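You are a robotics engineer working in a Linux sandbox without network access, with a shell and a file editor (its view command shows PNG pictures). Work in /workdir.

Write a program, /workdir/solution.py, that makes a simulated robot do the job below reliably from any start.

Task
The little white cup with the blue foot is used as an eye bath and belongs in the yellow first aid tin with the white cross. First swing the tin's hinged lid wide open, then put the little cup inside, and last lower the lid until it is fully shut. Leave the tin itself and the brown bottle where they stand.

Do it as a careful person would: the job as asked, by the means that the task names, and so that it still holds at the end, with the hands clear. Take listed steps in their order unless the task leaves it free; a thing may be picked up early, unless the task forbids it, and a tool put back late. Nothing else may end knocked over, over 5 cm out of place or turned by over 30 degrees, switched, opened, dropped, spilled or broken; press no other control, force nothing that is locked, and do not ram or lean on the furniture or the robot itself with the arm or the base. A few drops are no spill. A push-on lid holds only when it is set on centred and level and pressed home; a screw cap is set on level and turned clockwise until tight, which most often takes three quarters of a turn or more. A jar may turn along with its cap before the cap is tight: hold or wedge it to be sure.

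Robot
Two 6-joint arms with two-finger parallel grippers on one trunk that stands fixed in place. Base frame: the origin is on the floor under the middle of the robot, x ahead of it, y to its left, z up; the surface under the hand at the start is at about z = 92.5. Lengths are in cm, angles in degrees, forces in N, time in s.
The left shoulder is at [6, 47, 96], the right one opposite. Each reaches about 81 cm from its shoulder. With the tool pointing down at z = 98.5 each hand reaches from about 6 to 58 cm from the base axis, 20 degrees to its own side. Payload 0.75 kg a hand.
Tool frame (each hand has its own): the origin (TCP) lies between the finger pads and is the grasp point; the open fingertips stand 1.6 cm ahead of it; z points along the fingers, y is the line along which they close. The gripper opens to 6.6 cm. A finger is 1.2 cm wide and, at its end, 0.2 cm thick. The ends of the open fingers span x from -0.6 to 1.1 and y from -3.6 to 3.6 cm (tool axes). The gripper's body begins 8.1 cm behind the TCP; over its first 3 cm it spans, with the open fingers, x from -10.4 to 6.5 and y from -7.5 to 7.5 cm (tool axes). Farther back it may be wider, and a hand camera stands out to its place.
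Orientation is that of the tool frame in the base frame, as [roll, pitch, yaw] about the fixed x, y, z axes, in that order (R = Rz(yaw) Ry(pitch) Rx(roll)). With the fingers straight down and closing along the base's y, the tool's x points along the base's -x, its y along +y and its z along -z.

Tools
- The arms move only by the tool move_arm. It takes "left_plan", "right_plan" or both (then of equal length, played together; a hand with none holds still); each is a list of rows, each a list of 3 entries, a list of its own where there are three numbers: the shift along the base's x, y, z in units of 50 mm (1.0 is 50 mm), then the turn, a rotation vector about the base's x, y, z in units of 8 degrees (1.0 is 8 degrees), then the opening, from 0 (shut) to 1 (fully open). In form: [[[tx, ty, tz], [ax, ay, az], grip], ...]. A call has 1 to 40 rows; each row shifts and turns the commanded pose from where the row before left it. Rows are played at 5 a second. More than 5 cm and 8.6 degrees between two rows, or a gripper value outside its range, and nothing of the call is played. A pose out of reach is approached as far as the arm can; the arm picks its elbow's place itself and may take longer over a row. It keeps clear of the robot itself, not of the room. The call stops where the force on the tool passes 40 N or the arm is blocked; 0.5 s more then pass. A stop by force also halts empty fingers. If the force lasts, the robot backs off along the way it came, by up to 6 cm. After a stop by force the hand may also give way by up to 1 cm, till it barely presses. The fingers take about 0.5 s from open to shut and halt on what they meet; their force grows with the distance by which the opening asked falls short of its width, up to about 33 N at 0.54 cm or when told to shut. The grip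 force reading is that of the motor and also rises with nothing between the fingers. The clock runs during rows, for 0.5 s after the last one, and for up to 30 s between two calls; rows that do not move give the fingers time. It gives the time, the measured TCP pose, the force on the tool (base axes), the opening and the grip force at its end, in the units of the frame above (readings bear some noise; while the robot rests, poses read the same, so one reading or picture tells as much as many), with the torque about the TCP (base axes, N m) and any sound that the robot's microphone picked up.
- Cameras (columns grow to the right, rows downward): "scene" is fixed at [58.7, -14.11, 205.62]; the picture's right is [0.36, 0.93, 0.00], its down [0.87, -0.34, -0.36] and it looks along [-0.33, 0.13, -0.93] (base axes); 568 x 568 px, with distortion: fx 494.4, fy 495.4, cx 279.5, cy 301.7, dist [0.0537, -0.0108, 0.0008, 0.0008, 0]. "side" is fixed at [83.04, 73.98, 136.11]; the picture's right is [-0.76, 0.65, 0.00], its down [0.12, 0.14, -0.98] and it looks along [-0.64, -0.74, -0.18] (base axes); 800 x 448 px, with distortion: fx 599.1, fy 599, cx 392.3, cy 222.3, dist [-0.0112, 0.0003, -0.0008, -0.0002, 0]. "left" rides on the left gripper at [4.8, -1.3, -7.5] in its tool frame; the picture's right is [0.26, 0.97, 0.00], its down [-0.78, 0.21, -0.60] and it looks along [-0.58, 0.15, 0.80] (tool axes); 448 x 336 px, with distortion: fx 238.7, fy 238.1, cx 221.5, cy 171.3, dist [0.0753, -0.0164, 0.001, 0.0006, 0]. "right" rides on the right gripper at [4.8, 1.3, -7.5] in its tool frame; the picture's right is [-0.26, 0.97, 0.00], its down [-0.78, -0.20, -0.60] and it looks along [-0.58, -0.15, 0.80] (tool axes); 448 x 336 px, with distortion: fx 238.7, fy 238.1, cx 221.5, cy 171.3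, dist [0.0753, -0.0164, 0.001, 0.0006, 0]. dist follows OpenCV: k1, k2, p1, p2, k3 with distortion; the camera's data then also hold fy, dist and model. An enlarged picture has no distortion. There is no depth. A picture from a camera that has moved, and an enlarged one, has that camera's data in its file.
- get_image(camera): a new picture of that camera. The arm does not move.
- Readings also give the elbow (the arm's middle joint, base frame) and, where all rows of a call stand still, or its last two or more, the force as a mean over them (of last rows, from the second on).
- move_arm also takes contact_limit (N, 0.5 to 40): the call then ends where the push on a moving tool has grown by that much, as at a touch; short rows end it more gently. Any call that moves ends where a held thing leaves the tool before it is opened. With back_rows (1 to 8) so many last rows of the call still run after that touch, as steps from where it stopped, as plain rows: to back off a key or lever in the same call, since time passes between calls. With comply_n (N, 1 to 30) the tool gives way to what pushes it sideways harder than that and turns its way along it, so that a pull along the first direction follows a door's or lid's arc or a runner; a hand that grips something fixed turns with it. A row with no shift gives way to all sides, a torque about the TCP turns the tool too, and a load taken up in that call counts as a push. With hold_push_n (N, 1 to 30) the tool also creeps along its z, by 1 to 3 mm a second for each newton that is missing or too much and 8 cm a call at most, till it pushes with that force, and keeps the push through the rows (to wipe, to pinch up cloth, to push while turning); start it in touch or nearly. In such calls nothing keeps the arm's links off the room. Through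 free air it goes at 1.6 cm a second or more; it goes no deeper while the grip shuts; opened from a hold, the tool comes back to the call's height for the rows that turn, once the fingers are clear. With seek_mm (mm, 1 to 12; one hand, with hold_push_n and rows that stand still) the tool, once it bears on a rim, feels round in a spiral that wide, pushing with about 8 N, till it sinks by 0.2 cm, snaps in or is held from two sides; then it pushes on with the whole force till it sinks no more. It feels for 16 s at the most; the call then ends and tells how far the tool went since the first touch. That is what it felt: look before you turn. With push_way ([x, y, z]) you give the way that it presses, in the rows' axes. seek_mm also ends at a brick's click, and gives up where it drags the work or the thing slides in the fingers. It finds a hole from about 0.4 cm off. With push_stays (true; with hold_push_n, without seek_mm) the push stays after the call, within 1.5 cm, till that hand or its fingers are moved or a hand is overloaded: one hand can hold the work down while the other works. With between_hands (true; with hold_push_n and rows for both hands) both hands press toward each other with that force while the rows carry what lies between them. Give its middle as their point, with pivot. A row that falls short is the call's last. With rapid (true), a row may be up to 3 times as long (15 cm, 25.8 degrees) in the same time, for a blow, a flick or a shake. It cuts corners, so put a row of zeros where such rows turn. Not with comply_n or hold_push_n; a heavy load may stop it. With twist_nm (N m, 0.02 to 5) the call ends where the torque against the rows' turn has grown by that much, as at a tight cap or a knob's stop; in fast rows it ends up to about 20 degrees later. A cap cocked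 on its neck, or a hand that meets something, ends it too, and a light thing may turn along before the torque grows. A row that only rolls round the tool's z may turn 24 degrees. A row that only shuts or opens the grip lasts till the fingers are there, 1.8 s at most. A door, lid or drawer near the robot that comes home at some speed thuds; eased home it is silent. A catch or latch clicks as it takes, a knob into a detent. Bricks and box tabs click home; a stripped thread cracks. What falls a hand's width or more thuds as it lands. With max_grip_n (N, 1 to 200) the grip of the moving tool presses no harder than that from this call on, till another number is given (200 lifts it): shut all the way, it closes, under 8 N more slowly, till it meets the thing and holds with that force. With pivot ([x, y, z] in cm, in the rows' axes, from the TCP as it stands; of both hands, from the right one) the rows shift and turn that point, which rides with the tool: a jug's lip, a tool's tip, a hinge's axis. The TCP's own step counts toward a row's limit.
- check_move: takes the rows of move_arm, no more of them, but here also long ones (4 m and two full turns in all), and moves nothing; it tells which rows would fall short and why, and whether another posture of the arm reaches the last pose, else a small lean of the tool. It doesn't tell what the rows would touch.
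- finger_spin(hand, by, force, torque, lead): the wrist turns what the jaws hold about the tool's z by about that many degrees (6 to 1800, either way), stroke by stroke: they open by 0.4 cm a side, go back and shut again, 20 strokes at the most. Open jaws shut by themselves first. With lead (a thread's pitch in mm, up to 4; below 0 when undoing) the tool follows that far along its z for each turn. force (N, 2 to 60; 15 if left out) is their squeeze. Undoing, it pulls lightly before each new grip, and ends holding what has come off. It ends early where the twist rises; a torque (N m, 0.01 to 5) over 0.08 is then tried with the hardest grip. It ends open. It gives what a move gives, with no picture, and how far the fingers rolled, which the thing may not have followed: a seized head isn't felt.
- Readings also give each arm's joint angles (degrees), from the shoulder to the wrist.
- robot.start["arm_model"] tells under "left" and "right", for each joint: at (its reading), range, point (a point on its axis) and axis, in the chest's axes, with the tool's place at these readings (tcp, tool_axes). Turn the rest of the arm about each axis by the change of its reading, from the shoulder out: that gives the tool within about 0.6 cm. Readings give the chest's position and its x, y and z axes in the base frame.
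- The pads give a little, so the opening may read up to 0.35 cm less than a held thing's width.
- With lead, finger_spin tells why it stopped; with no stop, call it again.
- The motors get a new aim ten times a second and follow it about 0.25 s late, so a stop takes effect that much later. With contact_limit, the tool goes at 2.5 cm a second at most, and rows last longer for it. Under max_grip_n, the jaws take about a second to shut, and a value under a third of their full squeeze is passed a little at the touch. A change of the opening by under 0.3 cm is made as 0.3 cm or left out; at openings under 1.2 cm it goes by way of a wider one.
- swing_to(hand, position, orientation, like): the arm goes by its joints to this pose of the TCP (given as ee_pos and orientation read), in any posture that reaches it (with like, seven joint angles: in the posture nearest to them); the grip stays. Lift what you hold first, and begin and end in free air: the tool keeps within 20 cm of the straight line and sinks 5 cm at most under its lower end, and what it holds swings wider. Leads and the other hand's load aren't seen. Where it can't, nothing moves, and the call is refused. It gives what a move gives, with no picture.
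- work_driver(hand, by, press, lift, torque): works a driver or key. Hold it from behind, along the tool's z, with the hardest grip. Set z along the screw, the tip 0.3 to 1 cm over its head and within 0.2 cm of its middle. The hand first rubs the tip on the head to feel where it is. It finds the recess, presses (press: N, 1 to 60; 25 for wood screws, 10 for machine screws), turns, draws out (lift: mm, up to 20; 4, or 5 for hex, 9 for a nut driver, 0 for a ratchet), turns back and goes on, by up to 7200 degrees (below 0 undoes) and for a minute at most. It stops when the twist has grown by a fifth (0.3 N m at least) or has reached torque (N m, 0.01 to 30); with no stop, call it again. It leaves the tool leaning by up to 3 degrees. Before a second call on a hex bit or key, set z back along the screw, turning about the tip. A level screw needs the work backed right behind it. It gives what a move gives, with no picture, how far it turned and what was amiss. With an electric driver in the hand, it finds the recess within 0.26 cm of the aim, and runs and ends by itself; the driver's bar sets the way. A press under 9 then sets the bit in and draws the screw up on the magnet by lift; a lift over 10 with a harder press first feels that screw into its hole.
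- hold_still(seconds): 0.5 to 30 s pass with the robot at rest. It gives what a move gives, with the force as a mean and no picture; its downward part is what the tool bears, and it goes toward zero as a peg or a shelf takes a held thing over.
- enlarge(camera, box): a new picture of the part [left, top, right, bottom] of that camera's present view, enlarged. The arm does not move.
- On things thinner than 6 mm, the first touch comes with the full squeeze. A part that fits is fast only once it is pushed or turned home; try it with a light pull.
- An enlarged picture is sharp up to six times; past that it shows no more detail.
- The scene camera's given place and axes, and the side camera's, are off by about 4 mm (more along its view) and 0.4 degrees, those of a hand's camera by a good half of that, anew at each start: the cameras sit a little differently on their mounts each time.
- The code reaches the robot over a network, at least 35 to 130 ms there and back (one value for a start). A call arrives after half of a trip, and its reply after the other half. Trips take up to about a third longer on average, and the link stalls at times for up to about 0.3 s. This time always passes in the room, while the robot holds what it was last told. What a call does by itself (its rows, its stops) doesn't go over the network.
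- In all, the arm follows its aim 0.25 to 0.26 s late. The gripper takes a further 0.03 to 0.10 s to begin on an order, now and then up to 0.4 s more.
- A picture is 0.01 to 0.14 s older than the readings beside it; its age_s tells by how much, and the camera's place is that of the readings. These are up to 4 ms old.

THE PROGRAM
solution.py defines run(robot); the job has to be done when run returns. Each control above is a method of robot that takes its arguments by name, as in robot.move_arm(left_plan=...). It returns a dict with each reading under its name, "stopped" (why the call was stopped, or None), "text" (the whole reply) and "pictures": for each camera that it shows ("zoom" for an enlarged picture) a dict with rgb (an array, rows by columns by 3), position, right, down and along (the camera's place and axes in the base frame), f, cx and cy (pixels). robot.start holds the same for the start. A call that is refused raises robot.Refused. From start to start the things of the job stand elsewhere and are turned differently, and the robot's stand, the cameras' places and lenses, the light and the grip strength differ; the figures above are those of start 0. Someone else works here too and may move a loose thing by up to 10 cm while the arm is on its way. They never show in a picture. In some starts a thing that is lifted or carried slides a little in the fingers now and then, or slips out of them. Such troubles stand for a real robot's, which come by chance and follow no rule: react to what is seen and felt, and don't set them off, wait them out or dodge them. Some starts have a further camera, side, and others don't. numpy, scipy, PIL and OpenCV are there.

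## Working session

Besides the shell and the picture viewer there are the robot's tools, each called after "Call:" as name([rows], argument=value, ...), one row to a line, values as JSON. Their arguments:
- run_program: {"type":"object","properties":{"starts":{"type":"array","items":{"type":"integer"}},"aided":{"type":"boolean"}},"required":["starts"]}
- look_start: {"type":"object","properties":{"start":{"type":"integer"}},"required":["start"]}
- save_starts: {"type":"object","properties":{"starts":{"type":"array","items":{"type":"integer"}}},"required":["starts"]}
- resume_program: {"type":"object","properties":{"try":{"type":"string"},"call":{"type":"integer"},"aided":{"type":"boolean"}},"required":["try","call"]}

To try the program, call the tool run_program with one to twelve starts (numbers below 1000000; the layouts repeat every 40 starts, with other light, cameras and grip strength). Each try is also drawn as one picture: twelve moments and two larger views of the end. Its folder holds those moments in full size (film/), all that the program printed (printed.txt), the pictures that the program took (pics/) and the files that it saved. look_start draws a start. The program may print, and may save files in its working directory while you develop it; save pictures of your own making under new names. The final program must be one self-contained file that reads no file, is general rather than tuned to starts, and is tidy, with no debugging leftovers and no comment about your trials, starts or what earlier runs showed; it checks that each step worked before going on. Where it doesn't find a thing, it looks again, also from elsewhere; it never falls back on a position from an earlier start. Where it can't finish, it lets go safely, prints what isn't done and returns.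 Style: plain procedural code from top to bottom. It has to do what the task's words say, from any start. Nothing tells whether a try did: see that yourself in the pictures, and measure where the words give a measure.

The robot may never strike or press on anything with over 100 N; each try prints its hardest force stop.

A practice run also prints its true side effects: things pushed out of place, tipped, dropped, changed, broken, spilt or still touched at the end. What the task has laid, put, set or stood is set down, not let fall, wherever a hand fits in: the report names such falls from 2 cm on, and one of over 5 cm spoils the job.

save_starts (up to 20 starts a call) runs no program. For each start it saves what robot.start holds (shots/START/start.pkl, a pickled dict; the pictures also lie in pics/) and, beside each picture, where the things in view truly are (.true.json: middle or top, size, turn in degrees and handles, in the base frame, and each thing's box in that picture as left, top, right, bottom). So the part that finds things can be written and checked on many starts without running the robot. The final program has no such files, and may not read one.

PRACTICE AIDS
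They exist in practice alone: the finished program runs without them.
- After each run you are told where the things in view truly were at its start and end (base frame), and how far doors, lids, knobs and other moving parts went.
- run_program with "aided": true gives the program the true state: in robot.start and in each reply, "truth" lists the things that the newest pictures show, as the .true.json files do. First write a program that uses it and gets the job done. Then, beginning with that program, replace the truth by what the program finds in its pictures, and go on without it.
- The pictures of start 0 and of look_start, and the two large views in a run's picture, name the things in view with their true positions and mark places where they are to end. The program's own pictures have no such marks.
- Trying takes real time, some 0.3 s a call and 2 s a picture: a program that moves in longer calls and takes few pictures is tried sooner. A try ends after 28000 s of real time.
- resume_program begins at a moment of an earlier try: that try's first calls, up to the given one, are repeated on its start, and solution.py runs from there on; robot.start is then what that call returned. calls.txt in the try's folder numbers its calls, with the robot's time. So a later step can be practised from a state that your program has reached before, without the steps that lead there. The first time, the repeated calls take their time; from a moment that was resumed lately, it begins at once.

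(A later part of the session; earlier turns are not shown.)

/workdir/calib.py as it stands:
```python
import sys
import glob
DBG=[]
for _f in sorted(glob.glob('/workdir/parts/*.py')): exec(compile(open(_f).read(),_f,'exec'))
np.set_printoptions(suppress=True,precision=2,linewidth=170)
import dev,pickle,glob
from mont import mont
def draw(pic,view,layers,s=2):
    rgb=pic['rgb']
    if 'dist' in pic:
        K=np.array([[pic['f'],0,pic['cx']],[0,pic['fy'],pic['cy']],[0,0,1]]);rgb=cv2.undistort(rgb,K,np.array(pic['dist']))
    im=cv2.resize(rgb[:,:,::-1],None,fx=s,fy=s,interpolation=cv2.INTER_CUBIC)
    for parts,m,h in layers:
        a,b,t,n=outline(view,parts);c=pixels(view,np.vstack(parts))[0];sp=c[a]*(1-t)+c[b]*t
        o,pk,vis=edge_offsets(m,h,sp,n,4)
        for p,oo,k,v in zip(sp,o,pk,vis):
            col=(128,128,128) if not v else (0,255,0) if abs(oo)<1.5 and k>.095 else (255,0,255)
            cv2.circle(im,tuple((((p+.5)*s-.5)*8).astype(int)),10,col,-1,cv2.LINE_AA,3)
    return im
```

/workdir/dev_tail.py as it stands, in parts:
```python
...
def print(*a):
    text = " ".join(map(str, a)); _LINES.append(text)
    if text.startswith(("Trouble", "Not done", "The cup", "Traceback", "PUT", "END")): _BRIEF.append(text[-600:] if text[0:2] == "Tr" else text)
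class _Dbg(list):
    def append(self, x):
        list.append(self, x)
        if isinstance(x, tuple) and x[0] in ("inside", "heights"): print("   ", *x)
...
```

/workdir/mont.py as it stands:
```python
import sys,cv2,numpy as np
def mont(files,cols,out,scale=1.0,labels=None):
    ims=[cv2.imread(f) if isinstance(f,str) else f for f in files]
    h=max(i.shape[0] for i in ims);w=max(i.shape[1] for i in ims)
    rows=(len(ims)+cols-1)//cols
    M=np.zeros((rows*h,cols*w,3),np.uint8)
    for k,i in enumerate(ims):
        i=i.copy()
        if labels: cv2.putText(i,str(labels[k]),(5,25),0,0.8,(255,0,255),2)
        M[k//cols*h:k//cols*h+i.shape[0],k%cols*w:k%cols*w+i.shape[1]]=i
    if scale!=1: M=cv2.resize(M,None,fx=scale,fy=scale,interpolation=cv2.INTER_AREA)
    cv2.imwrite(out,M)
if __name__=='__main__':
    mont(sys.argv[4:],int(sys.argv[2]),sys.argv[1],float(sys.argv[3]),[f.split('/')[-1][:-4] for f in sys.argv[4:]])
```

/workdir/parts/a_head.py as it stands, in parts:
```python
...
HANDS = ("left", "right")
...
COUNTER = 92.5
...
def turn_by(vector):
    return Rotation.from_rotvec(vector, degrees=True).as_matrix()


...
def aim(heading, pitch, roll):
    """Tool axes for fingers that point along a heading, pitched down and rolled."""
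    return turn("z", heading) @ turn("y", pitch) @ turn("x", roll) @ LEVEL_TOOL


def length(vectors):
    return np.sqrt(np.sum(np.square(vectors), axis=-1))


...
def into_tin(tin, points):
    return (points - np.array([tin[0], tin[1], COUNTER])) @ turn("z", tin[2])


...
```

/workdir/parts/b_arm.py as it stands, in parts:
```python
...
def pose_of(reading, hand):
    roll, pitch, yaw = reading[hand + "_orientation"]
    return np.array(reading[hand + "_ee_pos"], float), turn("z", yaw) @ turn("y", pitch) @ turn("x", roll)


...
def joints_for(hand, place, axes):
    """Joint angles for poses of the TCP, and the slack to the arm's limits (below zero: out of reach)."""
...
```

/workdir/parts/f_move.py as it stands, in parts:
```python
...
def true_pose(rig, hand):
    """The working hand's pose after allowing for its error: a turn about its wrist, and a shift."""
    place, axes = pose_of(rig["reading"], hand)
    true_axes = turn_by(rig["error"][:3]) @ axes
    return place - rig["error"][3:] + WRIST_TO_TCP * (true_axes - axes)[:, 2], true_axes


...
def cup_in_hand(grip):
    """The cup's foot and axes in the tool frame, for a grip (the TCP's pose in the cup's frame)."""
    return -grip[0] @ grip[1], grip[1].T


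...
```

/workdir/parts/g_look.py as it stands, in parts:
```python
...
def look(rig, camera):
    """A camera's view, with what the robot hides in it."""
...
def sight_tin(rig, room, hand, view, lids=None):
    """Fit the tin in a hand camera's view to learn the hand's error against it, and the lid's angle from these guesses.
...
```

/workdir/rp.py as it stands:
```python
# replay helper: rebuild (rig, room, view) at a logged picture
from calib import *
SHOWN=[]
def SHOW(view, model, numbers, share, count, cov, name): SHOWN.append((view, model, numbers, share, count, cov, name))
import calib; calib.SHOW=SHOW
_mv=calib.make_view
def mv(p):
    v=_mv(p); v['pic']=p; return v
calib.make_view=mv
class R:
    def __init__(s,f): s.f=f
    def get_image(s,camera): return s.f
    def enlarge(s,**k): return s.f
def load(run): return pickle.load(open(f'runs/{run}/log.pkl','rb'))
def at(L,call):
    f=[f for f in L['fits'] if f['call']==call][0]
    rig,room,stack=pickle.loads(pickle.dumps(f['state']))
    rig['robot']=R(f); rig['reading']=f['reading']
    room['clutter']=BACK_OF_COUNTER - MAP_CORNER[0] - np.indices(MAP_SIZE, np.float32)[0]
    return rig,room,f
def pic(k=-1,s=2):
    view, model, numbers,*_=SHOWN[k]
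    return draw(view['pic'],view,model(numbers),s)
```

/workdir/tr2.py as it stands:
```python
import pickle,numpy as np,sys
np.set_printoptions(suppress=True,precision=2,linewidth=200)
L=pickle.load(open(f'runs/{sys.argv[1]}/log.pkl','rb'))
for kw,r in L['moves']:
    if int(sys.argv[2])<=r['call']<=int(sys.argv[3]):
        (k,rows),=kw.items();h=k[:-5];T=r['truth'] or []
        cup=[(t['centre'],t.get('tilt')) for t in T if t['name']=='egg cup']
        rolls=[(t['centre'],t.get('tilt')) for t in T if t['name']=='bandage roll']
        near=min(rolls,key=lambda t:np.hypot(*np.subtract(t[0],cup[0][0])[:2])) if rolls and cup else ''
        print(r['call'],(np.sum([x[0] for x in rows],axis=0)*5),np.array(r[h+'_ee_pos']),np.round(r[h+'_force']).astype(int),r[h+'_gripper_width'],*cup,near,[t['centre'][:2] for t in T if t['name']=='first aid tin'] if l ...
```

View /workdir/v/m.png

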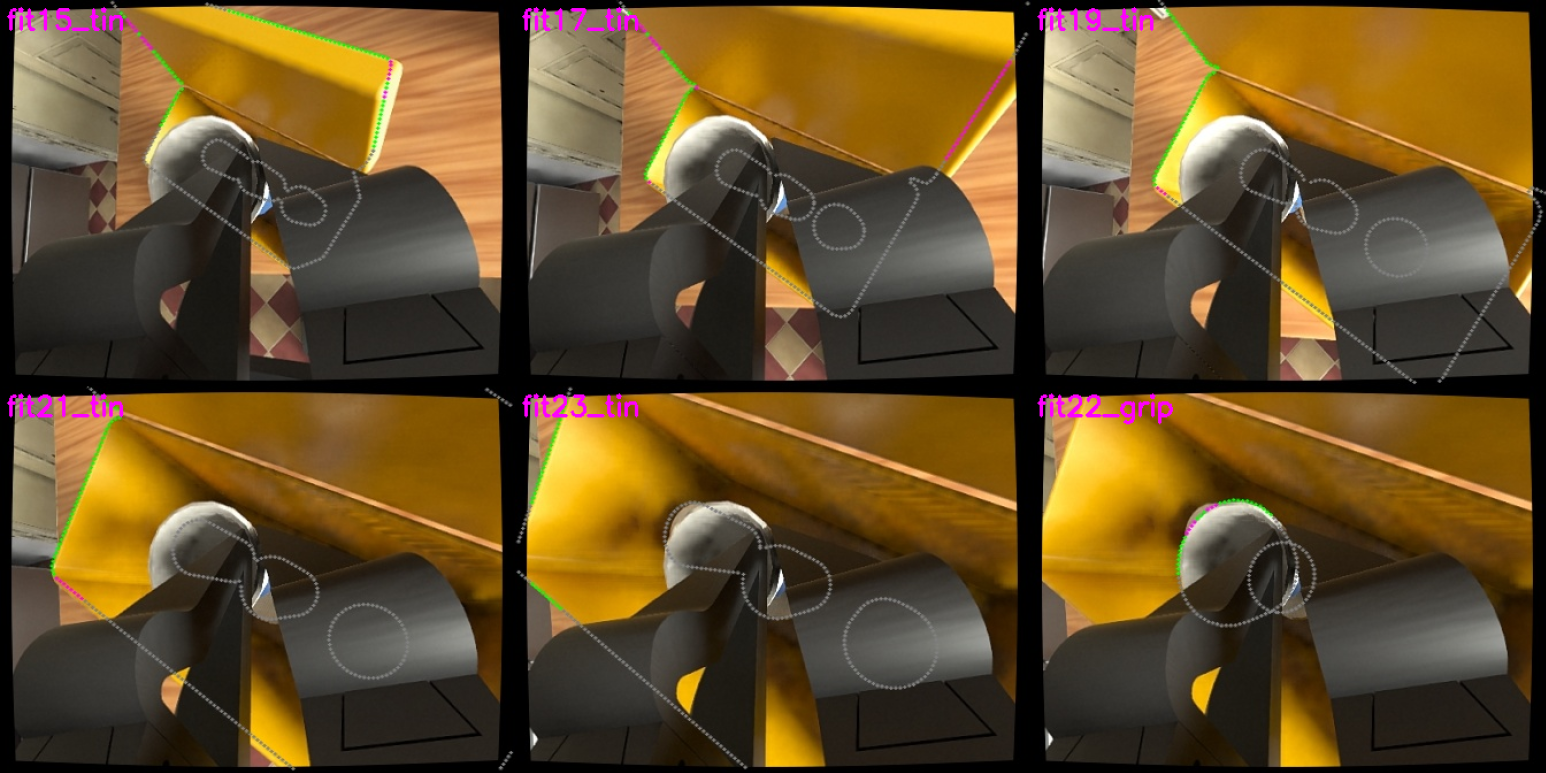

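```bash
cd /workdir && export OMP_NUM_THREADS=1; ls runs/022_start158/pics | wc -l; cat > t_acc.py <<'EOF'
# replay the sightings of every put into the tin; error of the estimated cup centre against the truth (tin frame)
from rp import *
import os
from multiprocessing import Pool
def tin_truth(T,tin):
    t=[x for x in T if x['name']=='first aid tin']
    if not t: return None
    y=t[0]['yaw']-90; y+=180*round((tin[2]-y)/180)
    return np.r_[t[0]['centre'][:2],y]
def one(run):
    L=load(run); out=[]; chain=None
    for f in L['fits']:
        if not f['state'] or 'set_cup_down' not in f['state'][2]: chain=None; continue
        rig,room,f=at(L,f['call'])
        if not rig['held'] or rig['held']['seats'][0][0][2]<COUNTER+5: continue
        hand=rig['held']['hand']
        if rig['sighting'] is None: chain=[]; out.append(chain); st=(np.zeros(6),None,rig['held']['grip'])
        if chain is None: continue
        rig['error'],rig['sighting'],rig['held']['grip']=st
        ok=calib.sight_tin(rig,room,hand,calib.look(rig,hand))
        st=(rig['error'],rig['sighting'],rig['held']['grip'])
        p,A=true_pose(rig,hand); foot,ax=cup_in_hand(rig['held']['grip'])
        est=into_tin(room['tin'],p+A@(foot+2.6*ax[:,2]))
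        T=f.get('truth') or []; cup=[x for x in T if x['name']=='egg cup']; tt=tin_truth(T,room['tin'])
        chain.append((f['call'],ok,None if not cup or tt is None else into_tin(tt,np.array(cup[0]['centre']))-est, np.degrees(np.arctan2(-rig['held']['grip'][1][2,2],rig['held']['grip'][1][0,2]))))
    return run,out
if __name__=='__main__':
    runs=sorted(r for r in os.listdir('runs') if r[:3] in sys.argv[1].split(',') and os.path.exists(f'runs/{r}/log.pkl'))
    with Pool(2) as P: res=P.map(one,runs,1)
    E=[];F=[]
    for run,out in res:
        for ch in out:
            if len(ch)>=4 and ch[-1][2] is not None:
                E.append(ch[-1][2]); F.append(ch[0][2] if ch[0][2] is not None else np.zeros(3))
                if len(sys.argv)>2 or length(ch[-1][2][:2])>0.45: print(run[9:],'p%.0f'%ch[-1][3],''.join('x-'[not c[1]] for c in ch),'first',ch[0][2],'last',ch[-1][2])
    E=np.array(E);F=np.array(F);print(len(E),'mean',E.mean(0),'rms',np.sqrt((E**2).mean(0)),'first rms',np.sqrt((F**2).mean(0)),'worst',np.sort(length(E[:,:2]))[-5:])
EOF
time python3 t_acc.py 019,020,022 v
```

```text
82
40 p54 xxxx first [-0.56  0.24 -0.38] last [ 0.02  0.19 -0.21]
41 p131 xxxx first [-0.02 -0.   -0.06] last [-0.22 -0.    0.03]
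42 p129 xxxx first [ 0.55 -0.18 -0.05] last [ 0.17 -0.04 -0.18]
42 p129 xxxx first [ 0.46 -0.01  0.08] last [ 0.07  0.02 -0.05]
46 p58 xxx- first [-0.14 -0.3  -0.01] last [-0.14 -0.32 -0.23]
54 p57 xxxx first [ 0.04 -0.66 -0.34] last [-0.06 -0.24 -0.28]
63 p45 xxxx first [-0.13  1.28 -0.4 ] last [ 0.    0.11 -0.11]
65 p115 xxxx first [ 0.12 -0.18 -0.22] last [ 0.   -0.26 -0.09]
69 p53 xxxx first [-0.11 -0.81  0.1 ] last [ 0.08 -0.38  0.18]
70 p130 xxxx first [ 0.2  -0.41 -0.66] last [ 0.17 -0.22 -0.34]
75 p55 xx-- first [-0.34 -0.23 -0.12] last [-0.43 -0.07 -0.12]
77 p129 xxxx first [ 0.07  0.02 -0.07] last [-0.09  0.11  0.05]
123 p47 xxxxx first [-0.01  0.07  0.  ] last [-0.01  0.   -0.13]
124 p127 xxxxx first [ 0.09 -0.03  0.  ] last [ 0.04  0.05 -0.12]
125 p49 xxxxx first [-0.06  0.04 -0.31] last [ 0.07  0.06 -0.19]
130 p125 xxx-x first [ 0.08 -0.01 -0.14] last [-0.06 -0.15 -0.07]
132 p129 xxx-x first [0.12 0.13 0.13] last [-0.04  0.2  -0.12]
135 p55 xxxxx first [-0.21 -0.38  0.08] last [-0.37 -0.06 -0.28]
136 p47 x-xxx first [ 0.02 -0.1  -0.01] last [ 0.1  -0.05 -0.25]
137 p125 xxx-x first [ 0.08  0.11 -0.13] last [ 0.03  0.07 -0.25]
138 p39 xxxxx first [ 0.07 -0.03 -0.24] last [ 0.07  0.07 -0.22]
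140 p94 xxxxx first [ 0.03 -0.07 -0.24] last [ 0.   -0.    0.03]
129 p131 xxxxx first [0.76 0.13 0.01] last [ 0.12  0.13 -0.01]
133 p38 xx-x- first [ 0.43 -0.58 -0.42] last [-0.05  0.86  0.18]
142 p112 xxxxx first [-0.16 -0.17 -0.08] last [-0.19 -0.03  0.12]
146 p122 xxxxx first [-0.    0.09  0.05] last [-0.09  0.01 -0.11]
147 p57 xxxxx first [ 0.04 -0.2   0.05] last [-0.11 -0.13 -0.12]
148 p124 xxxx- first [-0.21 -0.13 -0.53] last [-0.14  0.18 -0.24]
151 p123 xxxxx first [-0.24  0.08 -0.21] last [-0.07  0.07 -0.04]
152 p45 xxxxx first [-0.14 -0.27 -0.52] last [ 0.07 -0.16 -0.25]
154 p47 xxxxx first [-0.2   0.27 -0.14] last [-0.1  -0.05 -0.07]
158 p136 xxxxx first [-0.71 -0.73 -0.24] last [-0.08 -0.56 -0.06]
159 p126 xxx-x first [-0.4  -0.2  -0.16] last [-0.19 -0.29 -0.16]
51 p39 xx-xx first [ 0.23 -0.22 -0.06] last [-0.05 -0.21  0.02]
34 mean [-0.04 -0.03 -0.11] rms [0.14 0.23 0.17] first rms [0.29 0.37 0.25] worst [0.37 0.39 0.44 0.57 0.86]
real	1m2.757s
user	1m47.142s
sys	0m12.179s
```

```bash
cd /workdir && export OMP_NUM_THREADS=1; cat > t_joint.py <<'EOF'
from calib import *
def track(run):
    L=pickle.load(open(f'runs/{run}/log.pkl','rb'))
    cmd={h:[np.array([30.0,47.0 if h=='left' else -47.0,116.0]),aim(0,90,0)] for h in HANDS}
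    for kw,r in L['moves']:
        (k,rows),=kw.items();h=k[:-5]
        for t,a,g in rows:
            cmd[h][0]=cmd[h][0]+np.array(t)*5; cmd[h][1]=turn_by(np.array(a)*8)@cmd[h][1]
        if r['stopped']: cmd[h]=list(pose_of(r,h))
        yield r,h,joints_for(h,*cmd[h])[0],joints_for(h,*pose_of(r,h))[0],np.sum([x[1] for x in rows],axis=0)*8,cmd[h][0]
if __name__=='__main__':
    last=None
    for r,h,qc,qm,rot,pc in track(sys.argv[1]):
        if int(sys.argv[2])<=r['call']<=int(sys.argv[3]):
            print(r['call'],'z',r[h+'_ee_pos'][2],'rot %.1f'%length(rot),'lag',(qc-qm).round(1),'moved',(qm-last[1]).round(1),'dcmd',(qc-last[0]).round(1))
        last=(qc,qm)
    print(qm)
EOF
python3 t_joint.py 022_start159 246 262; python3 t_joint.py 022_start146 110 123;  python3 t_joint.py 022_start133 181 191
```

```text
246 z 110.41 rot 0.4 lag [ 0.3 -2.6 -0.3 -0.4 -0.2  0.2] moved [ 0.2 -1.4  5.4 -0.8 -3.3  1.5] dcmd [ 0.2 -1.3  4.8 -0.6 -2.9  1.3]
247 z 109.37 rot 0.1 lag [ 0.3 -2.9  0.5 -0.5 -1.   0.6] moved [-0.  -0.4  2.6 -0.1 -1.7  0.6] dcmd [-0.  -0.8  3.4 -0.2 -2.5  1. ]
248 z 108.2 rot 0.4 lag [ 0.3 -3.1  0.9 -0.6 -1.1  0.6] moved [ 0.  -0.5  3.2 -0.2 -2.9  1.2] dcmd [ 0.  -0.7  3.6 -0.3 -3.   1.2]
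250 z 107.12 rot 0.1 lag [ 0.3 -3.2  1.1 -0.8 -1.1  0.6] moved [-0.  -0.5  2.8 -0.2 -2.2  0.9] dcmd [-0.  -0.5  3.  -0.4 -2.2  0.9]
251 z 105.96 rot 0.2 lag [ 0.3 -3.1  0.9 -1.  -0.9  1. ] moved [ 0.  -0.4  2.9 -0.4 -2.3  0.5] dcmd [-0.  -0.3  2.7 -0.6 -2.1  0.9]
253 z 105.93 rot 0.4 lag [ 0.3 -3.   1.1 -0.9 -1.1  1.2] moved [-0.  -0.1  0.2 -0.1  0.2  0.3] dcmd [ 0.   0.   0.3 -0.  -0.1  0.5]
254 z 105.66 rot 0.2 lag [ 0.3 -2.8  0.8 -0.8 -1.   1. ] moved [ 0.   0.   0.5  0.  -0.5  0.4] dcmd [ 0.   0.1  0.2  0.1 -0.3  0.2]
255 z 105.57 rot 0.1 lag [ 0.3 -2.6  0.6 -0.7 -0.8  0.7] moved [ 0.  -0.1  0.5 -0.1 -0.5  0.3] dcmd [ 0.   0.1  0.3  0.  -0.3  0. ]
256 z 105.58 rot 0.4 lag [ 0.2 -2.4  0.8 -0.6 -1.1  0.5] moved [ 0.1  0.  -0.1 -0.1  0.4  0. ] dcmd [-0.   0.2  0.   0.1  0.  -0.2]
257 z 105.61 rot 0.2 lag [ 0.2 -2.2  0.7 -0.5 -0.8  0.5] moved [-0.  -0.1  0.2  0.1 -0.7 -0.2] dcmd [-0.1  0.2  0.1  0.1 -0.3 -0.2]
258 z 105.52 rot 0.6 lag [ 0.2 -2.   0.7 -0.8 -0.9  0.9] moved [-0.1  0.1 -0.2  0.4  0.6 -0.4] dcmd [-0.1  0.3 -0.1  0.1  0.4 -0. ]
259 z 105.57 rot 0.2 lag [ 0.2 -1.8  0.9 -0.8 -1.2  0.8] moved [-0.  -0.   0.  -0.4 -0.   0.5] dcmd [ 0.   0.2  0.2 -0.4 -0.3  0.4]
260 z 105.64 rot 0.3 lag [ 0.3 -1.5  1.  -0.7 -1.   0.8] moved [ 0.  -0.   0.  -0.1 -0.4 -0.2] dcmd [ 0.   0.2  0.1  0.1 -0.2 -0.2]
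261 z 106.76 rot 0.5 lag [ 0.2 -1.   0.4 -0.4 -0.6  0.6] moved [ 0.  -0.  -2.1  0.4  2.  -1. ] dcmd [-0.   0.5 -2.7  0.6  2.5 -1.1]
262 z 106.96 rot 0.0 lag [ 0.2 -1.   0.7 -0.4 -0.8  0.7] moved [ 0.   0.  -0.4 -0.   0.2 -0. ] dcmd [0. 0. 0. 0. 0. 0.]
[ -0.29 -18.84  90.45   0.3  109.39  -0.68]
110 z 101.95 rot 0.1 lag [ 0.1 -2.9  0.6 -0.2 -0.9  0.3] moved [-0.1 -0.3  2.8 -0.  -2.6 -0. ] dcmd [ 0.  -0.1  2.5 -0.1 -2.3  0.1]
111 z 100.74 rot 0.3 lag [ 0.2 -2.6  0.1 -0.4 -0.5  0.6] moved [-0.  -0.1  2.5  0.  -2.3  0. ] dcmd [ 0.1  0.2  1.9 -0.1 -1.8  0.2]
113 z 99.68 rot 0.6 lag [ 0.2 -2.9  0.7 -0.5 -1.1  0.3] moved [-0.  -0.2  2.3 -0.3 -2.3  0.5] dcmd [ 0.  -0.5  2.9 -0.3 -2.9  0.3]
114 z 98.67 rot 1.0 lag [ 0.2 -2.9  0.9 -0.3 -1.4  0.2] moved [ 0.1 -0.5  2.9 -0.4 -3.2  0.1] dcmd [ 0.1 -0.6  3.1 -0.3 -3.4  0. ]
116 z 98.51 rot 0.2 lag [ 0.2 -2.8  0.9 -0.1 -1.3  0.3] moved [ 0.  -0.1  0.5 -0.1 -0.6 -0.1] dcmd [-0.   0.   0.4  0.2 -0.5 -0.1]
117 z 98.2 rot 0.3 lag [ 0.1 -2.5  0.1 -0.1 -0.5  0.4] moved [ 0.  -0.2  1.   0.2 -1.1  0. ] dcmd [-0.   0.1  0.2  0.2 -0.2  0.1]
118 z 98.29 rot 0.4 lag [ 0.1 -2.1  0.1 -0.1 -0.7  0.5] moved [ 0.  -0.  -0.2  0.   0.5 -0. ] dcmd [-0.1  0.4 -0.2 -0.   0.3  0.1]
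119 z 98.34 rot 0.2 lag [ 0.  -1.7 -0.  -0.1 -0.8  0.2] moved [ 0.   0.  -0.1 -0.  -0.   0.4] dcmd [-0.1  0.4 -0.2 -0.  -0.1  0.1]
120 z 98.73 rot 0.3 lag [-0.  -1.3  0.4 -0.2 -1.2 -0.1] moved [-0.  -0.  -0.7  0.   0.5 -0.1] dcmd [-0.1  0.4 -0.2  0.   0.  -0.3]
121 z 98.81 rot 0.5 lag [-0.  -0.9  0.4 -0.1 -1.3  0.1] moved [-0.   0.  -0.2 -0.   0.3 -0.5] dcmd [-0.   0.4 -0.2 -0.   0.3 -0.3]
122 z 98.83 rot 0.4 lag [ 0.  -0.7  0.4 -0.2 -0.8  0.5] moved [-0.1  0.1 -0.1  0.1 -0.3 -0.1] dcmd [-0.   0.3 -0.2  0.   0.1  0.2]
123 z 99.6 rot 0.7 lag [ 0.1 -0.3 -0.4 -0.3 -0.4  0.5] moved [-0.   0.2 -1.9  0.1  2.4  0.2] dcmd [ 0.   0.5 -2.7 -0.   2.8  0.1]
[ -0.01 -19.59  90.06  -0.11 109.03   0.05]
181 z 109.46 rot 2.8 lag [ 0.2 -3.4  0.7 -0.1 -0.8 -0.9] moved [ 0.5 -0.4  0.1 -2.4 -0.1 -1.2] dcmd [ 0.7 -1.   2.1 -2.9 -1.1 -2. ]
182 z 109.05 rot 0.6 lag [ 0.4 -2.9 -0.1 -0.2 -0.3 -0.2] moved [ 0.  -1.1  2.8 -0.3 -1.6 -1.3] dcmd [ 0.1 -0.6  2.  -0.4 -1.2 -0.7]
184 z 108.9 rot 0.7 lag [ 0.2 -3.4  1.1 -0.3 -0.8 -1.1] moved [ 0.1 -0.1  0.4 -0.2 -0.4 -0.5] dcmd [-0.1 -0.6  1.5 -0.2 -0.9 -1.4]
185 z 108.52 rot 0.4 lag [ 0.1 -3.7  1.3 -0.2 -0.9 -1.1] moved [-0.  -0.3  1.3 -0.1 -0.6 -1.2] dcmd [-0.2 -0.6  1.6 -0.1 -0.7 -1.2]
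186 z 108.37 rot 0.2 lag [-0.  -3.1  0.4  0.1 -0.5 -0.6] moved [-0.1 -1.2  2.5 -0.3 -1.1 -1.3] dcmd [-0.1 -0.6  1.6  0.  -0.6 -0.8]
187 z 108.63 rot 0.4 lag [-0.  -2.5  0.5  0.3 -0.6 -0.8] moved [-0.  -0.1 -0.4  0.   0.3  0.3] dcmd [-0.1  0.5 -0.3  0.2  0.2  0.1]
188 z 108.8 rot 0.4 lag [ 0.  -1.6 -0.5  0.1 -0.2 -0.4] moved [-0.1 -0.1  0.2  0.4 -0.1 -0.1] dcmd [-0.   0.8 -0.8  0.2  0.3  0.3]
189 z 109.77 rot 0.5 lag [ 0.1 -0.5 -0.2 -0.  -0.2 -0.7] moved [-0.  -0.  -1.9 -0.   0.6  1.1] dcmd [ 0.1  1.1 -1.6 -0.1  0.6  0.8]
190 z 109.52 rot 1.1 lag [ 0.2 -0.8  0.5  0.1 -0.3 -0.8] moved [ 0.   2.4 -4.2 -0.   1.7  2.2] dcmd [ 0.1  2.1 -3.5  0.1  1.5  2. ]
191 z 110.21 rot 0.2 lag [ 0.1 -1.1  0.4 -0.  -0.4 -0.7] moved [ 0.   1.8 -4.7  0.6  1.8  2.6] dcmd [-0.   1.6 -4.7  0.5  1.8  2.7]
[ -0.23 -19.26  91.14   0.21 108.63  -0.47]
```

```bash
cd /workdir && export OMP_NUM_THREADS=1; cat > t_lag.py <<'EOF'
from t_joint import *
# lag of each joint while it moves in + and - direction (small calls only)
for run in sorted(glob.glob('runs/022*')):
    run=run[5:]; last={}; P=[[] for _ in range(6)]; N=[[] for _ in range(6)]
    for r,h,qc,qm,rot,pc in track(run):
        if h in last and length(qc-last[h][0])<15 and abs(qc-qm).max()<6 and qm[1]>10:
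            d=qm-last[h][1]
            for j in range(6):
                if d[j]>0.3: P[j].append((qc-qm)[j])
                if d[j]<-0.3: N[j].append((qc-qm)[j])
        last[h]=(qc,qm)
    print(run[9:],' '.join('[%.1f %.1f]'%(np.median(N[j] or [0]),np.median(P[j] or [0])) for j in range(6)),'sd sh %.2f %.2f'%(np.std(N[1]),np.std(P[1])),'el %.2f %.2f'%(np.std(N[2]),np.std(P[2])))
EOF
python3 t_lag.py
```

```text
129 [-0.1 0.4] [-2.7 -0.1] [-0.9 0.5] [-0.1 0.1] [-0.8 -0.1] [0.1 0.5] sd sh 0.58 0.36 el 0.68 0.55
133 [-0.2 0.2] [-2.3 -0.3] [-0.6 0.4] [-0.3 -0.3] [-0.1 0.0] [-0.1 0.0] sd sh 0.58 0.71 el 0.65 0.47
142 [-0.3 0.3] [-2.4 -0.5] [-0.0 0.4] [0.2 -0.3] [-0.6 -0.6] [0.2 0.4] sd sh 0.31 0.26 el 0.49 0.34
146 [-0.1 0.3] [-2.2 0.1] [-1.0 -0.2] [0.1 -0.2] [-0.2 -0.0] [-0.1 0.1] sd sh 0.29 0.26 el 0.64 0.52
147 [-0.2 0.3] [-2.5 0.0] [-0.8 0.1] [0.1 0.1] [-0.1 0.4] [-0.0 -0.1] sd sh 0.22 0.26 el 0.54 0.72
148 [-0.2 0.2] [-2.4 -0.1] [-0.5 0.5] [-0.6 -0.2] [-0.4 -0.3] [0.2 0.5] sd sh 0.35 0.57 el 0.86 0.58
151 [-0.1 0.2] [-2.9 -0.2] [-0.4 0.4] [0.2 -0.3] [-0.5 -0.0] [-0.4 -0.1] sd sh 0.54 0.42 el 0.70 0.65
152 [-0.2 0.2] [-2.4 -0.0] [-0.7 -0.1] [0.5 0.3] [-0.1 0.1] [-0.3 -0.4] sd sh 0.52 0.24 el 0.64 0.68
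154 [-0.2 0.1] [-2.3 0.1] [-1.2 -0.3] [-0.4 -0.3] [0.4 0.7] [0.2 0.3] sd sh 0.56 0.42 el 0.57 1.23
158 [-0.1 0.1] [-2.9 -0.4] [-0.3 0.9] [-0.1 -0.0] [-0.7 -0.5] [-0.3 0.2] sd sh 0.52 0.35 el 1.05 0.65
159 [-0.2 0.2] [-2.6 -0.5] [-0.5 0.3] [-0.4 -0.3] [-0.4 -0.3] [-0.0 0.3] sd sh 0.36 0.42 el 0.82 0.85
51 [-0.3 0.0] [-1.5 -0.1] [1.5 0.5] [0.2 0.3] [-0.4 -3.2] [-0.0 -0.2] sd sh 1.13 0.38 el 1.93 1.87
```

```bash
cd /workdir && wc -l parts/*.py && cat parts/f_move.py
```

```text
  188 parts/a_head.py
   71 parts/b_arm.py
  135 parts/c_see.py
  270 parts/d_find.py
  293 parts/e_plan.py
  198 parts/f_move.py
  266 parts/g_look.py
  173 parts/h_job.py
 1594 total
# ---------------------------------------------------------------- moving

def holds_cup(rig, hand):
    return rig["held"] is not None and rig["held"]["hand"] == hand


def wrist_of(rig, hand):
    place, axes = pose_of(rig["reading"], hand)
    return place - WRIST_TO_TCP * axes[:, 2]


def stopped_by_friction(rig, hand):
    """Near full stretch the joints' friction alone reads as a large force along the arm."""
    arm = wrist_of(rig, hand) - SHOULDER[hand]
    across = length(np.cross(rig["reading"][hand + "_force"], arm)) / length(arm)
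    return "force" in rig["reading"]["stopped"] and length(arm) > LONGEST_REACH - 4 and across < 14


def command(rig, hand, poses, rest=0):
    """Lead the tool through poses, counted from where it is read, so that each call also takes up the arm's sag."""
    place, axes = pose_of(rig["reading"], hand)
    grip, rows = rig["gaps"][hand] / FULL_GAP, []
    for next_place, next_axes in poses:
        shift, spin = next_place - place, turn_between(axes, next_axes)
        count = int(max(length(shift) / 3.5, length(spin) / 7.5)) + 1
        rows += [[(shift / count / 5).tolist(), (spin / count / 8).tolist(), grip]] * count
        place, axes = next_place, next_axes
    rows += [[[0.0] * 3, [0.0] * 3, grip]] * rest
    for first in range(0, len(rows), 40):
        rig["reading"] = rig["robot"].move_arm(**{hand + "_plan": rows[first:first + 40]})
        if holds_cup(rig, hand) and rig["reading"][hand + "_gripper_width"] < EMPTY_GAP:
            rig["held"], rig["cup left at"] = None, pose_of(rig["reading"], hand)[0]
            raise Unfinished("the cup slipped out of the fingers")
        if rig["reading"]["stopped"]:
            if stopped_by_friction(rig, hand):
                return
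            raise Unfinished(f"the {hand} arm was stopped ({rig['reading']['stopped']})")


def set_gap(rig, hand, gap):
    rig["gaps"][hand] = min(gap, FULL_GAP)
    command(rig, hand, [], rest=4)
    return rig["reading"][hand + "_gripper_width"]


def off_by(rig, hand, place, axes):
    """How far the tool is read from a pose, with five degrees counted as a centimetre."""
    now_place, now_axes = pose_of(rig["reading"], hand)
    return np.hypot(length(place - now_place), length(turn_between(now_axes, axes)) / 5)


def settle(rig, hand, place, axes, tolerance):
    """Go to a pose and correct toward the tolerance, without building up a hard push on what may be in the way."""
    pushed = 0.0
    for _ in range(6):
        command(rig, hand, [(place, axes)])
        off = off_by(rig, hand, place, axes)
        pushed += off
        if off < tolerance or pushed > 3.0:
            break
    if off > 2.5:
        raise Unfinished(f"the {hand} arm doesn't get where it should")


def true_pose(rig, hand):
    """The working hand's pose after allowing for its error: a turn about its wrist, and a shift."""
    place, axes = pose_of(rig["reading"], hand)
    true_axes = turn_by(rig["error"][:3]) @ axes
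    return place - rig["error"][3:] + WRIST_TO_TCP * (true_axes - axes)[:, 2], true_axes


def reading_for(rig, hand, place, axes):
    """The reading at which the hand truly has this pose; at full stretch it is leaned a little toward the shoulder."""
    read_axes = turn_by(-rig["error"][:3]) @ axes
    place = place + rig["error"][3:] + WRIST_TO_TCP * (read_axes - axes)[:, 2]
    for _ in range(12):
        wrist = place - WRIST_TO_TCP * read_axes[:, 2] - SHOULDER[hand]
        if length(wrist) > LONGEST_REACH - 0.1:
            about = np.cross(read_axes[:, 2], wrist)
            read_axes = turn_by(0.5 * about / length(about)) @ read_axes
    return place, read_axes


def creep(rig, hand, places, axes, step, tolerance):
    """Go through true poses in short straight steps, catching up at each of them."""
    place, now_axes = true_pose(rig, hand)
    for next_place, next_axes in zip(places, np.broadcast_to(axes, (len(places), 3, 3))):
        shift, spin = next_place - place, turn_between(now_axes, next_axes)
        count = int(max(length(shift), length(spin) / 5) / step) + 1
        for share in np.arange(1, count + 1) / count:
            settle(rig, hand, *reading_for(rig, hand, place + share * shift, turn_by(share * spin) @ now_axes), tolerance)
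        place, now_axes = next_place, next_axes


def touch_down(rig, hand, place, axes):
    """Lower the hand in small steps to a true pose; if it bears on something before, ease the push.

    It is never raised on the way: the joints stick and slip, so it would only hunt up and down.
    """
    place, axes = reading_for(rig, hand, place, axes)
    heights = [pose_of(rig["reading"], hand)[0][2]]
    while heights[-1] > place[2] + 0.1:
        if len(heights) > 7 and heights[-8] - heights[-1] < 0.3:
            command(rig, hand, [(pose_of(rig["reading"], hand)[0] + 0.9 * UP, axes)])
            break
        command(rig, hand, [(np.r_[place[:2], heights[-1] - drop], axes) for drop in (0.06, 0.12, 0.18, 0.24)])
        heights.append(pose_of(rig["reading"], hand)[0][2])
    DBG.append(("heights", np.array(heights) - place[2]))


def cup_in_hand(grip):
    """The cup's foot and axes in the tool frame, for a grip (the TCP's pose in the cup's frame)."""
    return -grip[0] @ grip[1], grip[1].T


def tips_of(rig, hand):
    """Balls that cover a hand's fingers and what they hold."""
    fingers = finger_balls(rig["reading"][hand + "_gripper_width"])
    if not holds_cup(rig, hand):
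        return fingers
    return np.vstack([fingers, placed(np.vstack([CUP_BALLS, [0.0, 0.0, 1.0, FOOT_RADIUS]]), *cup_in_hand(rig["held"]["grip"]))])


def moving_risks(rig, room, hand, places, axes, wanted):
    """Risks for a hand with whatever it holds. The cup is kept over the counter, where it isn't lost if it slips."""
    overhang = np.clip((room["edge"] + 5 - places[..., 0]) / 7, 0, 1)
    return pose_risks(room, hand, places, axes, room["lid"], tips_of(rig, hand), wanted) + 0.3 * holds_cup(rig, hand) * overhang


def plan_travel(rig, room, hand, place, axes):
    """Poses that lead by the joints to a pose, raised on the way as far as the things in between need."""
    start, goal = (joints_for(hand, *pose)[0] for pose in (pose_of(rig["reading"], hand), (place, axes)))
    paths = []
    for early, shoulder, elbow, level in grid((0, 0.15, 0.33), (5, 0, -5, -10, -17, -26), (-20, -10, 0, 10, 20), (0, 1)):
        detour = np.array([0, shoulder, elbow, 0, -level * (shoulder + elbow), 0])
        first, second = (np.clip(start + share * (goal - start) + detour, JOINT_LOW + 4, JOINT_HIGH - 4)
                         for share in (early, 1 - early))
        paths.append(np.vstack([between(start, first, 8), between(first, second, 24), between(second, goal, 8)]))
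    places, axes = tool_pose(hand, np.array(paths))
    risks = moving_risks(rig, room, hand, places, axes, FREE_ROOM + 1)
    best = np.argmin(risks.max(axis=1) + 3 * risks.mean(axis=1) + 0.02 * length(np.diff(places, axis=1)).sum(axis=1))
    if risks[best].max() > max(TOO_RISKY, risks[best, 0] + 1, risks[best, -1] + 1):
        raise Unfinished(f"there is no free way for the {hand} arm")
    return list(zip(places[best], axes[best]))


def plan_staging(rig, room, hand, place, axes, points, wanted=FREE_ROOM):
    """A place in free air with a view of the points, joined by a clear straight way to a pose close to the work."""
    def cost(offsets):
        way = place + offsets[:, None] * np.linspace(0.1, 1.0, 7)[:, None]
        return (2 * moving_risks(rig, room, hand, way, axes, 1.5).mean(axis=1)
                + 2 * moving_risks(rig, room, hand, way[:, -1], axes, wanted)
                + 3 * view_costs(rig["cameras"][hand], way[:, -1], axes, points) + 0.08 * length(offsets))
    return place + search(cost, [(-16, 16), (-16, 16), (-5, 16)])[1]


def travel(rig, room, hand, place, axes):
    """Go to a pose in free air on a way that keeps clear of everything. The hand's error is unknown after that."""
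    rig["hand"], rig["error"], rig["sighting"] = hand, np.zeros(6), None
    for _ in range(3):
        poses = plan_travel(rig, room, hand, place, axes)
        way = np.cumsum([0] + [length(b[0] - a[0]) / 2 + length(turn_between(a[1], b[1])) / 5 for a, b in zip(poses, poses[1:])])
        command(rig, hand, [poses[k] for k in np.flatnonzero(np.diff(way // 1)) + 1] + [(place, axes)], rest=1)
        if off_by(rig, hand, place, axes) < 4:
            return settle(rig, hand, place, axes, 0.7)
    raise Unfinished(f"the {hand} arm doesn't get where it should")


def park(rig, room, hands=HANDS):
    """Take hands back to where they began, out of the cameras' way, and open them if they are empty."""
    for hand in hands:
        place, axes = pose_of(rig["robot"].start, hand)
        if off_by(rig, hand, place, axes) > 3:
            travel(rig, room, hand, place, axes)
        if not holds_cup(rig, hand) and rig["gaps"][hand] < FULL_GAP:
            set_gap(rig, hand, FULL_GAP)


def go(rig, room, hand, place, axes):
    """Bring one hand to a pose in free air, with the other one out of its way."""
    park(rig, room, [other for other in HANDS if other != hand])
    travel(rig, room, hand, place, axes)


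def come_near(rig, room, hand, place, axes, points, wanted=FREE_ROOM):
    """Bring a hand to free air near a pose at the work, with these points in its camera's view."""
    go(rig, room, hand, plan_staging(rig, room, hand, place, axes, points, wanted), axes)
    rig["at work"] = True


def withdraw(rig, room):
    """Draw a hand that is at the work straight back into free air."""
    if rig["at work"]:
        place, axes = true_pose(rig, rig["hand"])
        creep(rig, rig["hand"], [plan_staging(rig, room, rig["hand"], place, axes, None)], axes, 2.5, 1.2)
        rig["at work"] = False
```

```bash
cd /workdir && cat parts/h_job.py
```

```text
# ---------------------------------------------------------------- the job

def open_lid(rig, room):
    """Hook the lower fingertip under the lid's lip and take it round the hinge, till the lid is seen to stand wide open.

    Should that fail, the fingertip reaches a little deeper the next time.
    """
    hand, places, axes, lids = plan_opening(room, rig["cameras"])
    come_to_tin(rig, room, hand, places[0], axes[0])
    for stretch, step, tolerance in ((slice(0, 1), 2.5, 0.8), (slice(1, 2), 2.5, 0.6), (slice(2, 3), 0.5, 0.25)):
        creep(rig, hand, places[stretch], axes[stretch], step, tolerance)
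        sight_tin(rig, room, hand, look(rig, hand))
    room["lid touched"], room["depth"] = True, min(room["depth"] + 0.2, 0.6)
    creep(rig, hand, places[3:7], axes[3:7], 0.5, 0.2)
    room["lid"] = lids[6]
    if lids[0] < 15 and sight_tin(rig, room, hand, look(rig, hand), [lids[0], lids[6]]) and room["lid"] < lids[6] - 8:
        raise Unfinished("the fingertip missed the lid's lip")
    for place, tool_axes, room["lid"] in zip(places[7:-1], axes[7:-1], lids[7:-1]):
        creep(rig, hand, [place], tool_axes, 1.2, 0.5)
    seen = find_tin(look(rig, "scene"), room["tin"], (80, WIDE_OPEN))
    if seen is not None and 2 < WIDE_OPEN - seen[3] < 15:
        rig["error"] = rig["error"] - np.r_[np.zeros(3), np.radians(WIDE_OPEN - seen[3]) * LIFTING_RADIUS * turn("z", seen[2])[:, 0]]
        creep(rig, hand, places[-2:-1], axes[-2:-1], 0.6, 0.3)
    creep(rig, hand, places[-1:], axes[-1:], 2.0, 0.8)
    withdraw(rig, room)


def pick_cup(rig, room):
    """Take the cup and lift it."""
    hand, grip, spin, seats = plan_carrying(room)
    places, axes = picking_path(room["cup"], grip, spin)
    come_near(rig, room, hand, places[0], axes, bowl_middle(room["cup"]) + grid((-3.5, 3.5), (-3.5, 3.5), (-4.5, 2.0)))
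    check_cup(rig, room, hand)
    if picking_gap(grip) < FULL_GAP:
        set_gap(rig, hand, picking_gap(grip))
    for stretch, step, tolerance in ((slice(0, 2), 2.0, 0.3), (slice(2, 3), 0.8, 0.25)):
        creep(rig, hand, places[stretch], axes, step, tolerance)
        check_cup(rig, room, hand)
    creep(rig, hand, places[2:3], axes, 1.0, 0.2)
    if not 0.3 * grip[2] < set_gap(rig, hand, 0.0) < grip[2] + 1.2:
        set_gap(rig, hand, picking_gap(grip))
        raise Unfinished("the fingers missed the cup")
    rig["held"], room["cup"] = {"hand": hand, "grip": grip, "seats": seats, "tries": 0}, None
    creep(rig, hand, places[3:], axes, 2.5, 1.0)
    look(rig, hand)
    withdraw(rig, room)


def plan_setting_down(rig, room, seats, *spins):
    """The best of the seats for the cup as it sits in the fingers, and its path down to it."""
    cost, _, seat, path = plan_lowering(room, rig["held"]["hand"], as_table(rig["held"]["grip"]), np.zeros((1, 1)), seats, *spins)
    if cost > TOO_RISKY:
        raise Unfinished("the cup can't be set down safely")
    return seat, path


def set_cup_down(rig, room, seats):
    """Lower the cup onto the best of the seats, looking again on the way, let go and leave as the hand came."""
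    hand = rig["held"]["hand"]
    seat, path = plan_setting_down(rig, room, seats)
    in_tin = seat[0][2] > COUNTER + 5
    places, axes = hand_path(*path, rig["held"]["grip"])
    if not in_tin:
        come_near(rig, room, hand, places[0], axes[0], None)
    else:
        come_to_tin(rig, room, hand, places[0], axes[0])
        for place in between(true_pose(rig, hand)[0], places[0] + UP, 3)[1:]:
            creep(rig, hand, [place], axes[0], 2.0, 0.5)
            sight_tin(rig, room, hand, look(rig, hand))
        # With the hand's error known, less of the arm's reach has to be kept in reserve.
        spin = np.degrees(np.arctan2(path[1][-1, 1, 0], path[1][-1, 0, 0]))
        _, path = plan_setting_down(rig, dict(room, shift=rig["error"][3:], slack=1.2), [seat], (spin - 12, spin + 12))
    planned = rig["held"]["grip"]
    for k in range(4):
        places, axes = hand_path(*path, rig["held"]["grip"])
        creep(rig, hand, places[k:k + 1], axes[k], 1.5, 0.4)
        if k > 1:
            view = look(rig, hand)
            if length(rig["held"]["grip"][0] - planned[0]) > 1.0 or length(turn_between(rig["held"]["grip"][1], planned[1])) > 10:
                raise Unfinished("the cup has shifted in the fingers")
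            if in_tin:
                sight_tin(rig, room, hand, view)
    places, axes = hand_path(*path, rig["held"]["grip"])
    touch_down(rig, hand, places[4] - (0.0 if in_tin else 4.0) * UP, axes[4])
    rig["held"] = None
    rig["cup left at"], room["cup"] = (seat[0], None) if in_tin else (None, np.r_[seat[0][:2], 0, 0])
    set_gap(rig, hand, rig["reading"][hand + "_gripper_width"] + (LEAVING_PLAY if in_tin else PICKING_PLAY))
    creep(rig, hand, places[3:0:-1], axes[3:0:-1], 1.0, 0.4)
    withdraw(rig, room)


def spots_to_stand(rig, room):
    """Seats on the counter for the cup in the hand; the nearer, the better."""
    place = pose_of(rig["reading"], rig["held"]["hand"])[0]
    return [(*cup_frame(np.r_[spot, 0, 0]), 0.05 * length(spot - place[:2])) for spot in room["free spots"]]


def carry_cup(rig, room):
    """Take the cup to where it is meant to go. Where that fails twice, it is stood on the counter for a new grip."""
    if rig["held"] is None:
        pick_cup(rig, room)
    held = rig["held"]
    held["tries"] += 1
    set_cup_down(rig, room, spots_to_stand(rig, room) if held["tries"] > 2 and len(room["free spots"]) else held["seats"])


def shut_lid(rig, room):
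    """Push the lid round its hinge with the shut fingers, ease it home and press it lightly."""
    hand, places, axes, lids = plan_shutting(room, rig["cameras"])
    come_to_tin(rig, room, hand, places[0], axes[0])
    set_gap(rig, hand, 0.0)
    creep(rig, hand, places[:1], axes[:1], 2.5, 0.6)
    sight_tin(rig, room, hand, look(rig, hand))
    for k in range(1, len(lids) - 1):
        if k == 1 or lids[k] > 9:
            room["lid"] = lids[k]
            creep(rig, hand, places[k:k + 1], axes[k], 1.5, 0.5)
    place, tool_axes = true_pose(rig, hand)
    touch_down(rig, hand, place - 6 * UP, tool_axes)
    room["lid"] = 0.0
    creep(rig, hand, places[-1:], axes[-1:], 2.5, 1.0)
    withdraw(rig, room)


def steps_left(rig, room):
    """The steps that are still to do, in their order."""
    steps = [(open_lid, "opening the lid"), (carry_cup, "putting the cup into the tin"), (shut_lid, "shutting the lid")]
    if room["cup inside"]:
        return steps[2:] if room["lid"] > SHUT_ENOUGH else []
    return steps[1:] if room["lid"] > OPEN_ENOUGH or rig["held"] else steps


def attempt(action, rig, room, tries=1):
    """Run an action, again if need be, and tell whether it got through. Later plans shun the way the hand was turned at a failure."""
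    for _ in range(tries):
        try:
            action(rig, room)
            return True
        except (Unfinished, rig["robot"].Refused) as trouble:
            print("Trouble:", trouble)
            room["failures"].append((rig["hand"], true_pose(rig, rig["hand"])[1]))
    return False


def let_go(rig, room):
    """Stand a cup that is still in the hand on the counter."""
    if rig["held"] and len(room["free spots"]):
        set_cup_down(rig, room, spots_to_stand(rig, room))


def run(robot):
    start = robot.start
    rig = {"robot": robot, "reading": start, "gaps": dict.fromkeys(HANDS, FULL_GAP), "held": None, "cup left at": None,
           "hand": HANDS[0], "at work": False, "error": np.zeros(6), "sighting": None,
           "cameras": {hand: camera_mount(start, hand) for hand in HANDS},
           "mount errors": {hand: mount_error(start, hand) for hand in HANDS}}
    room = {"tin": None, "front known": False, "lid": 0.0, "lid touched": False, "depth": 0.0, "bottle": None,
            "cup": None, "cup inside": False, "not the cup": [],
            "clutter": BACK_OF_COUNTER - MAP_CORNER[0] - np.indices(MAP_SIZE, np.float32)[0], "free spots": [], "edge": 0.0,
            "shift": np.zeros(3), "slack": 2.3, "failures": []}
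    steps = steps_left(rig, room)
    for _ in range(MOST_ROUNDS):
        if not (rig["held"] or attempt(survey, rig, room, 3)):
            break
        steps = steps_left(rig, room)
        if not steps:
            break
        if attempt(steps[0][0], rig, room):
            room["failures"] = []
        attempt(withdraw, rig, room, 3)
    for action in (let_go, withdraw, park):
        attempt(action, rig, room)
    print("Not done: " + ", ".join(name for _, name in steps) if steps else "The cup is in the tin and the lid is shut.")
```

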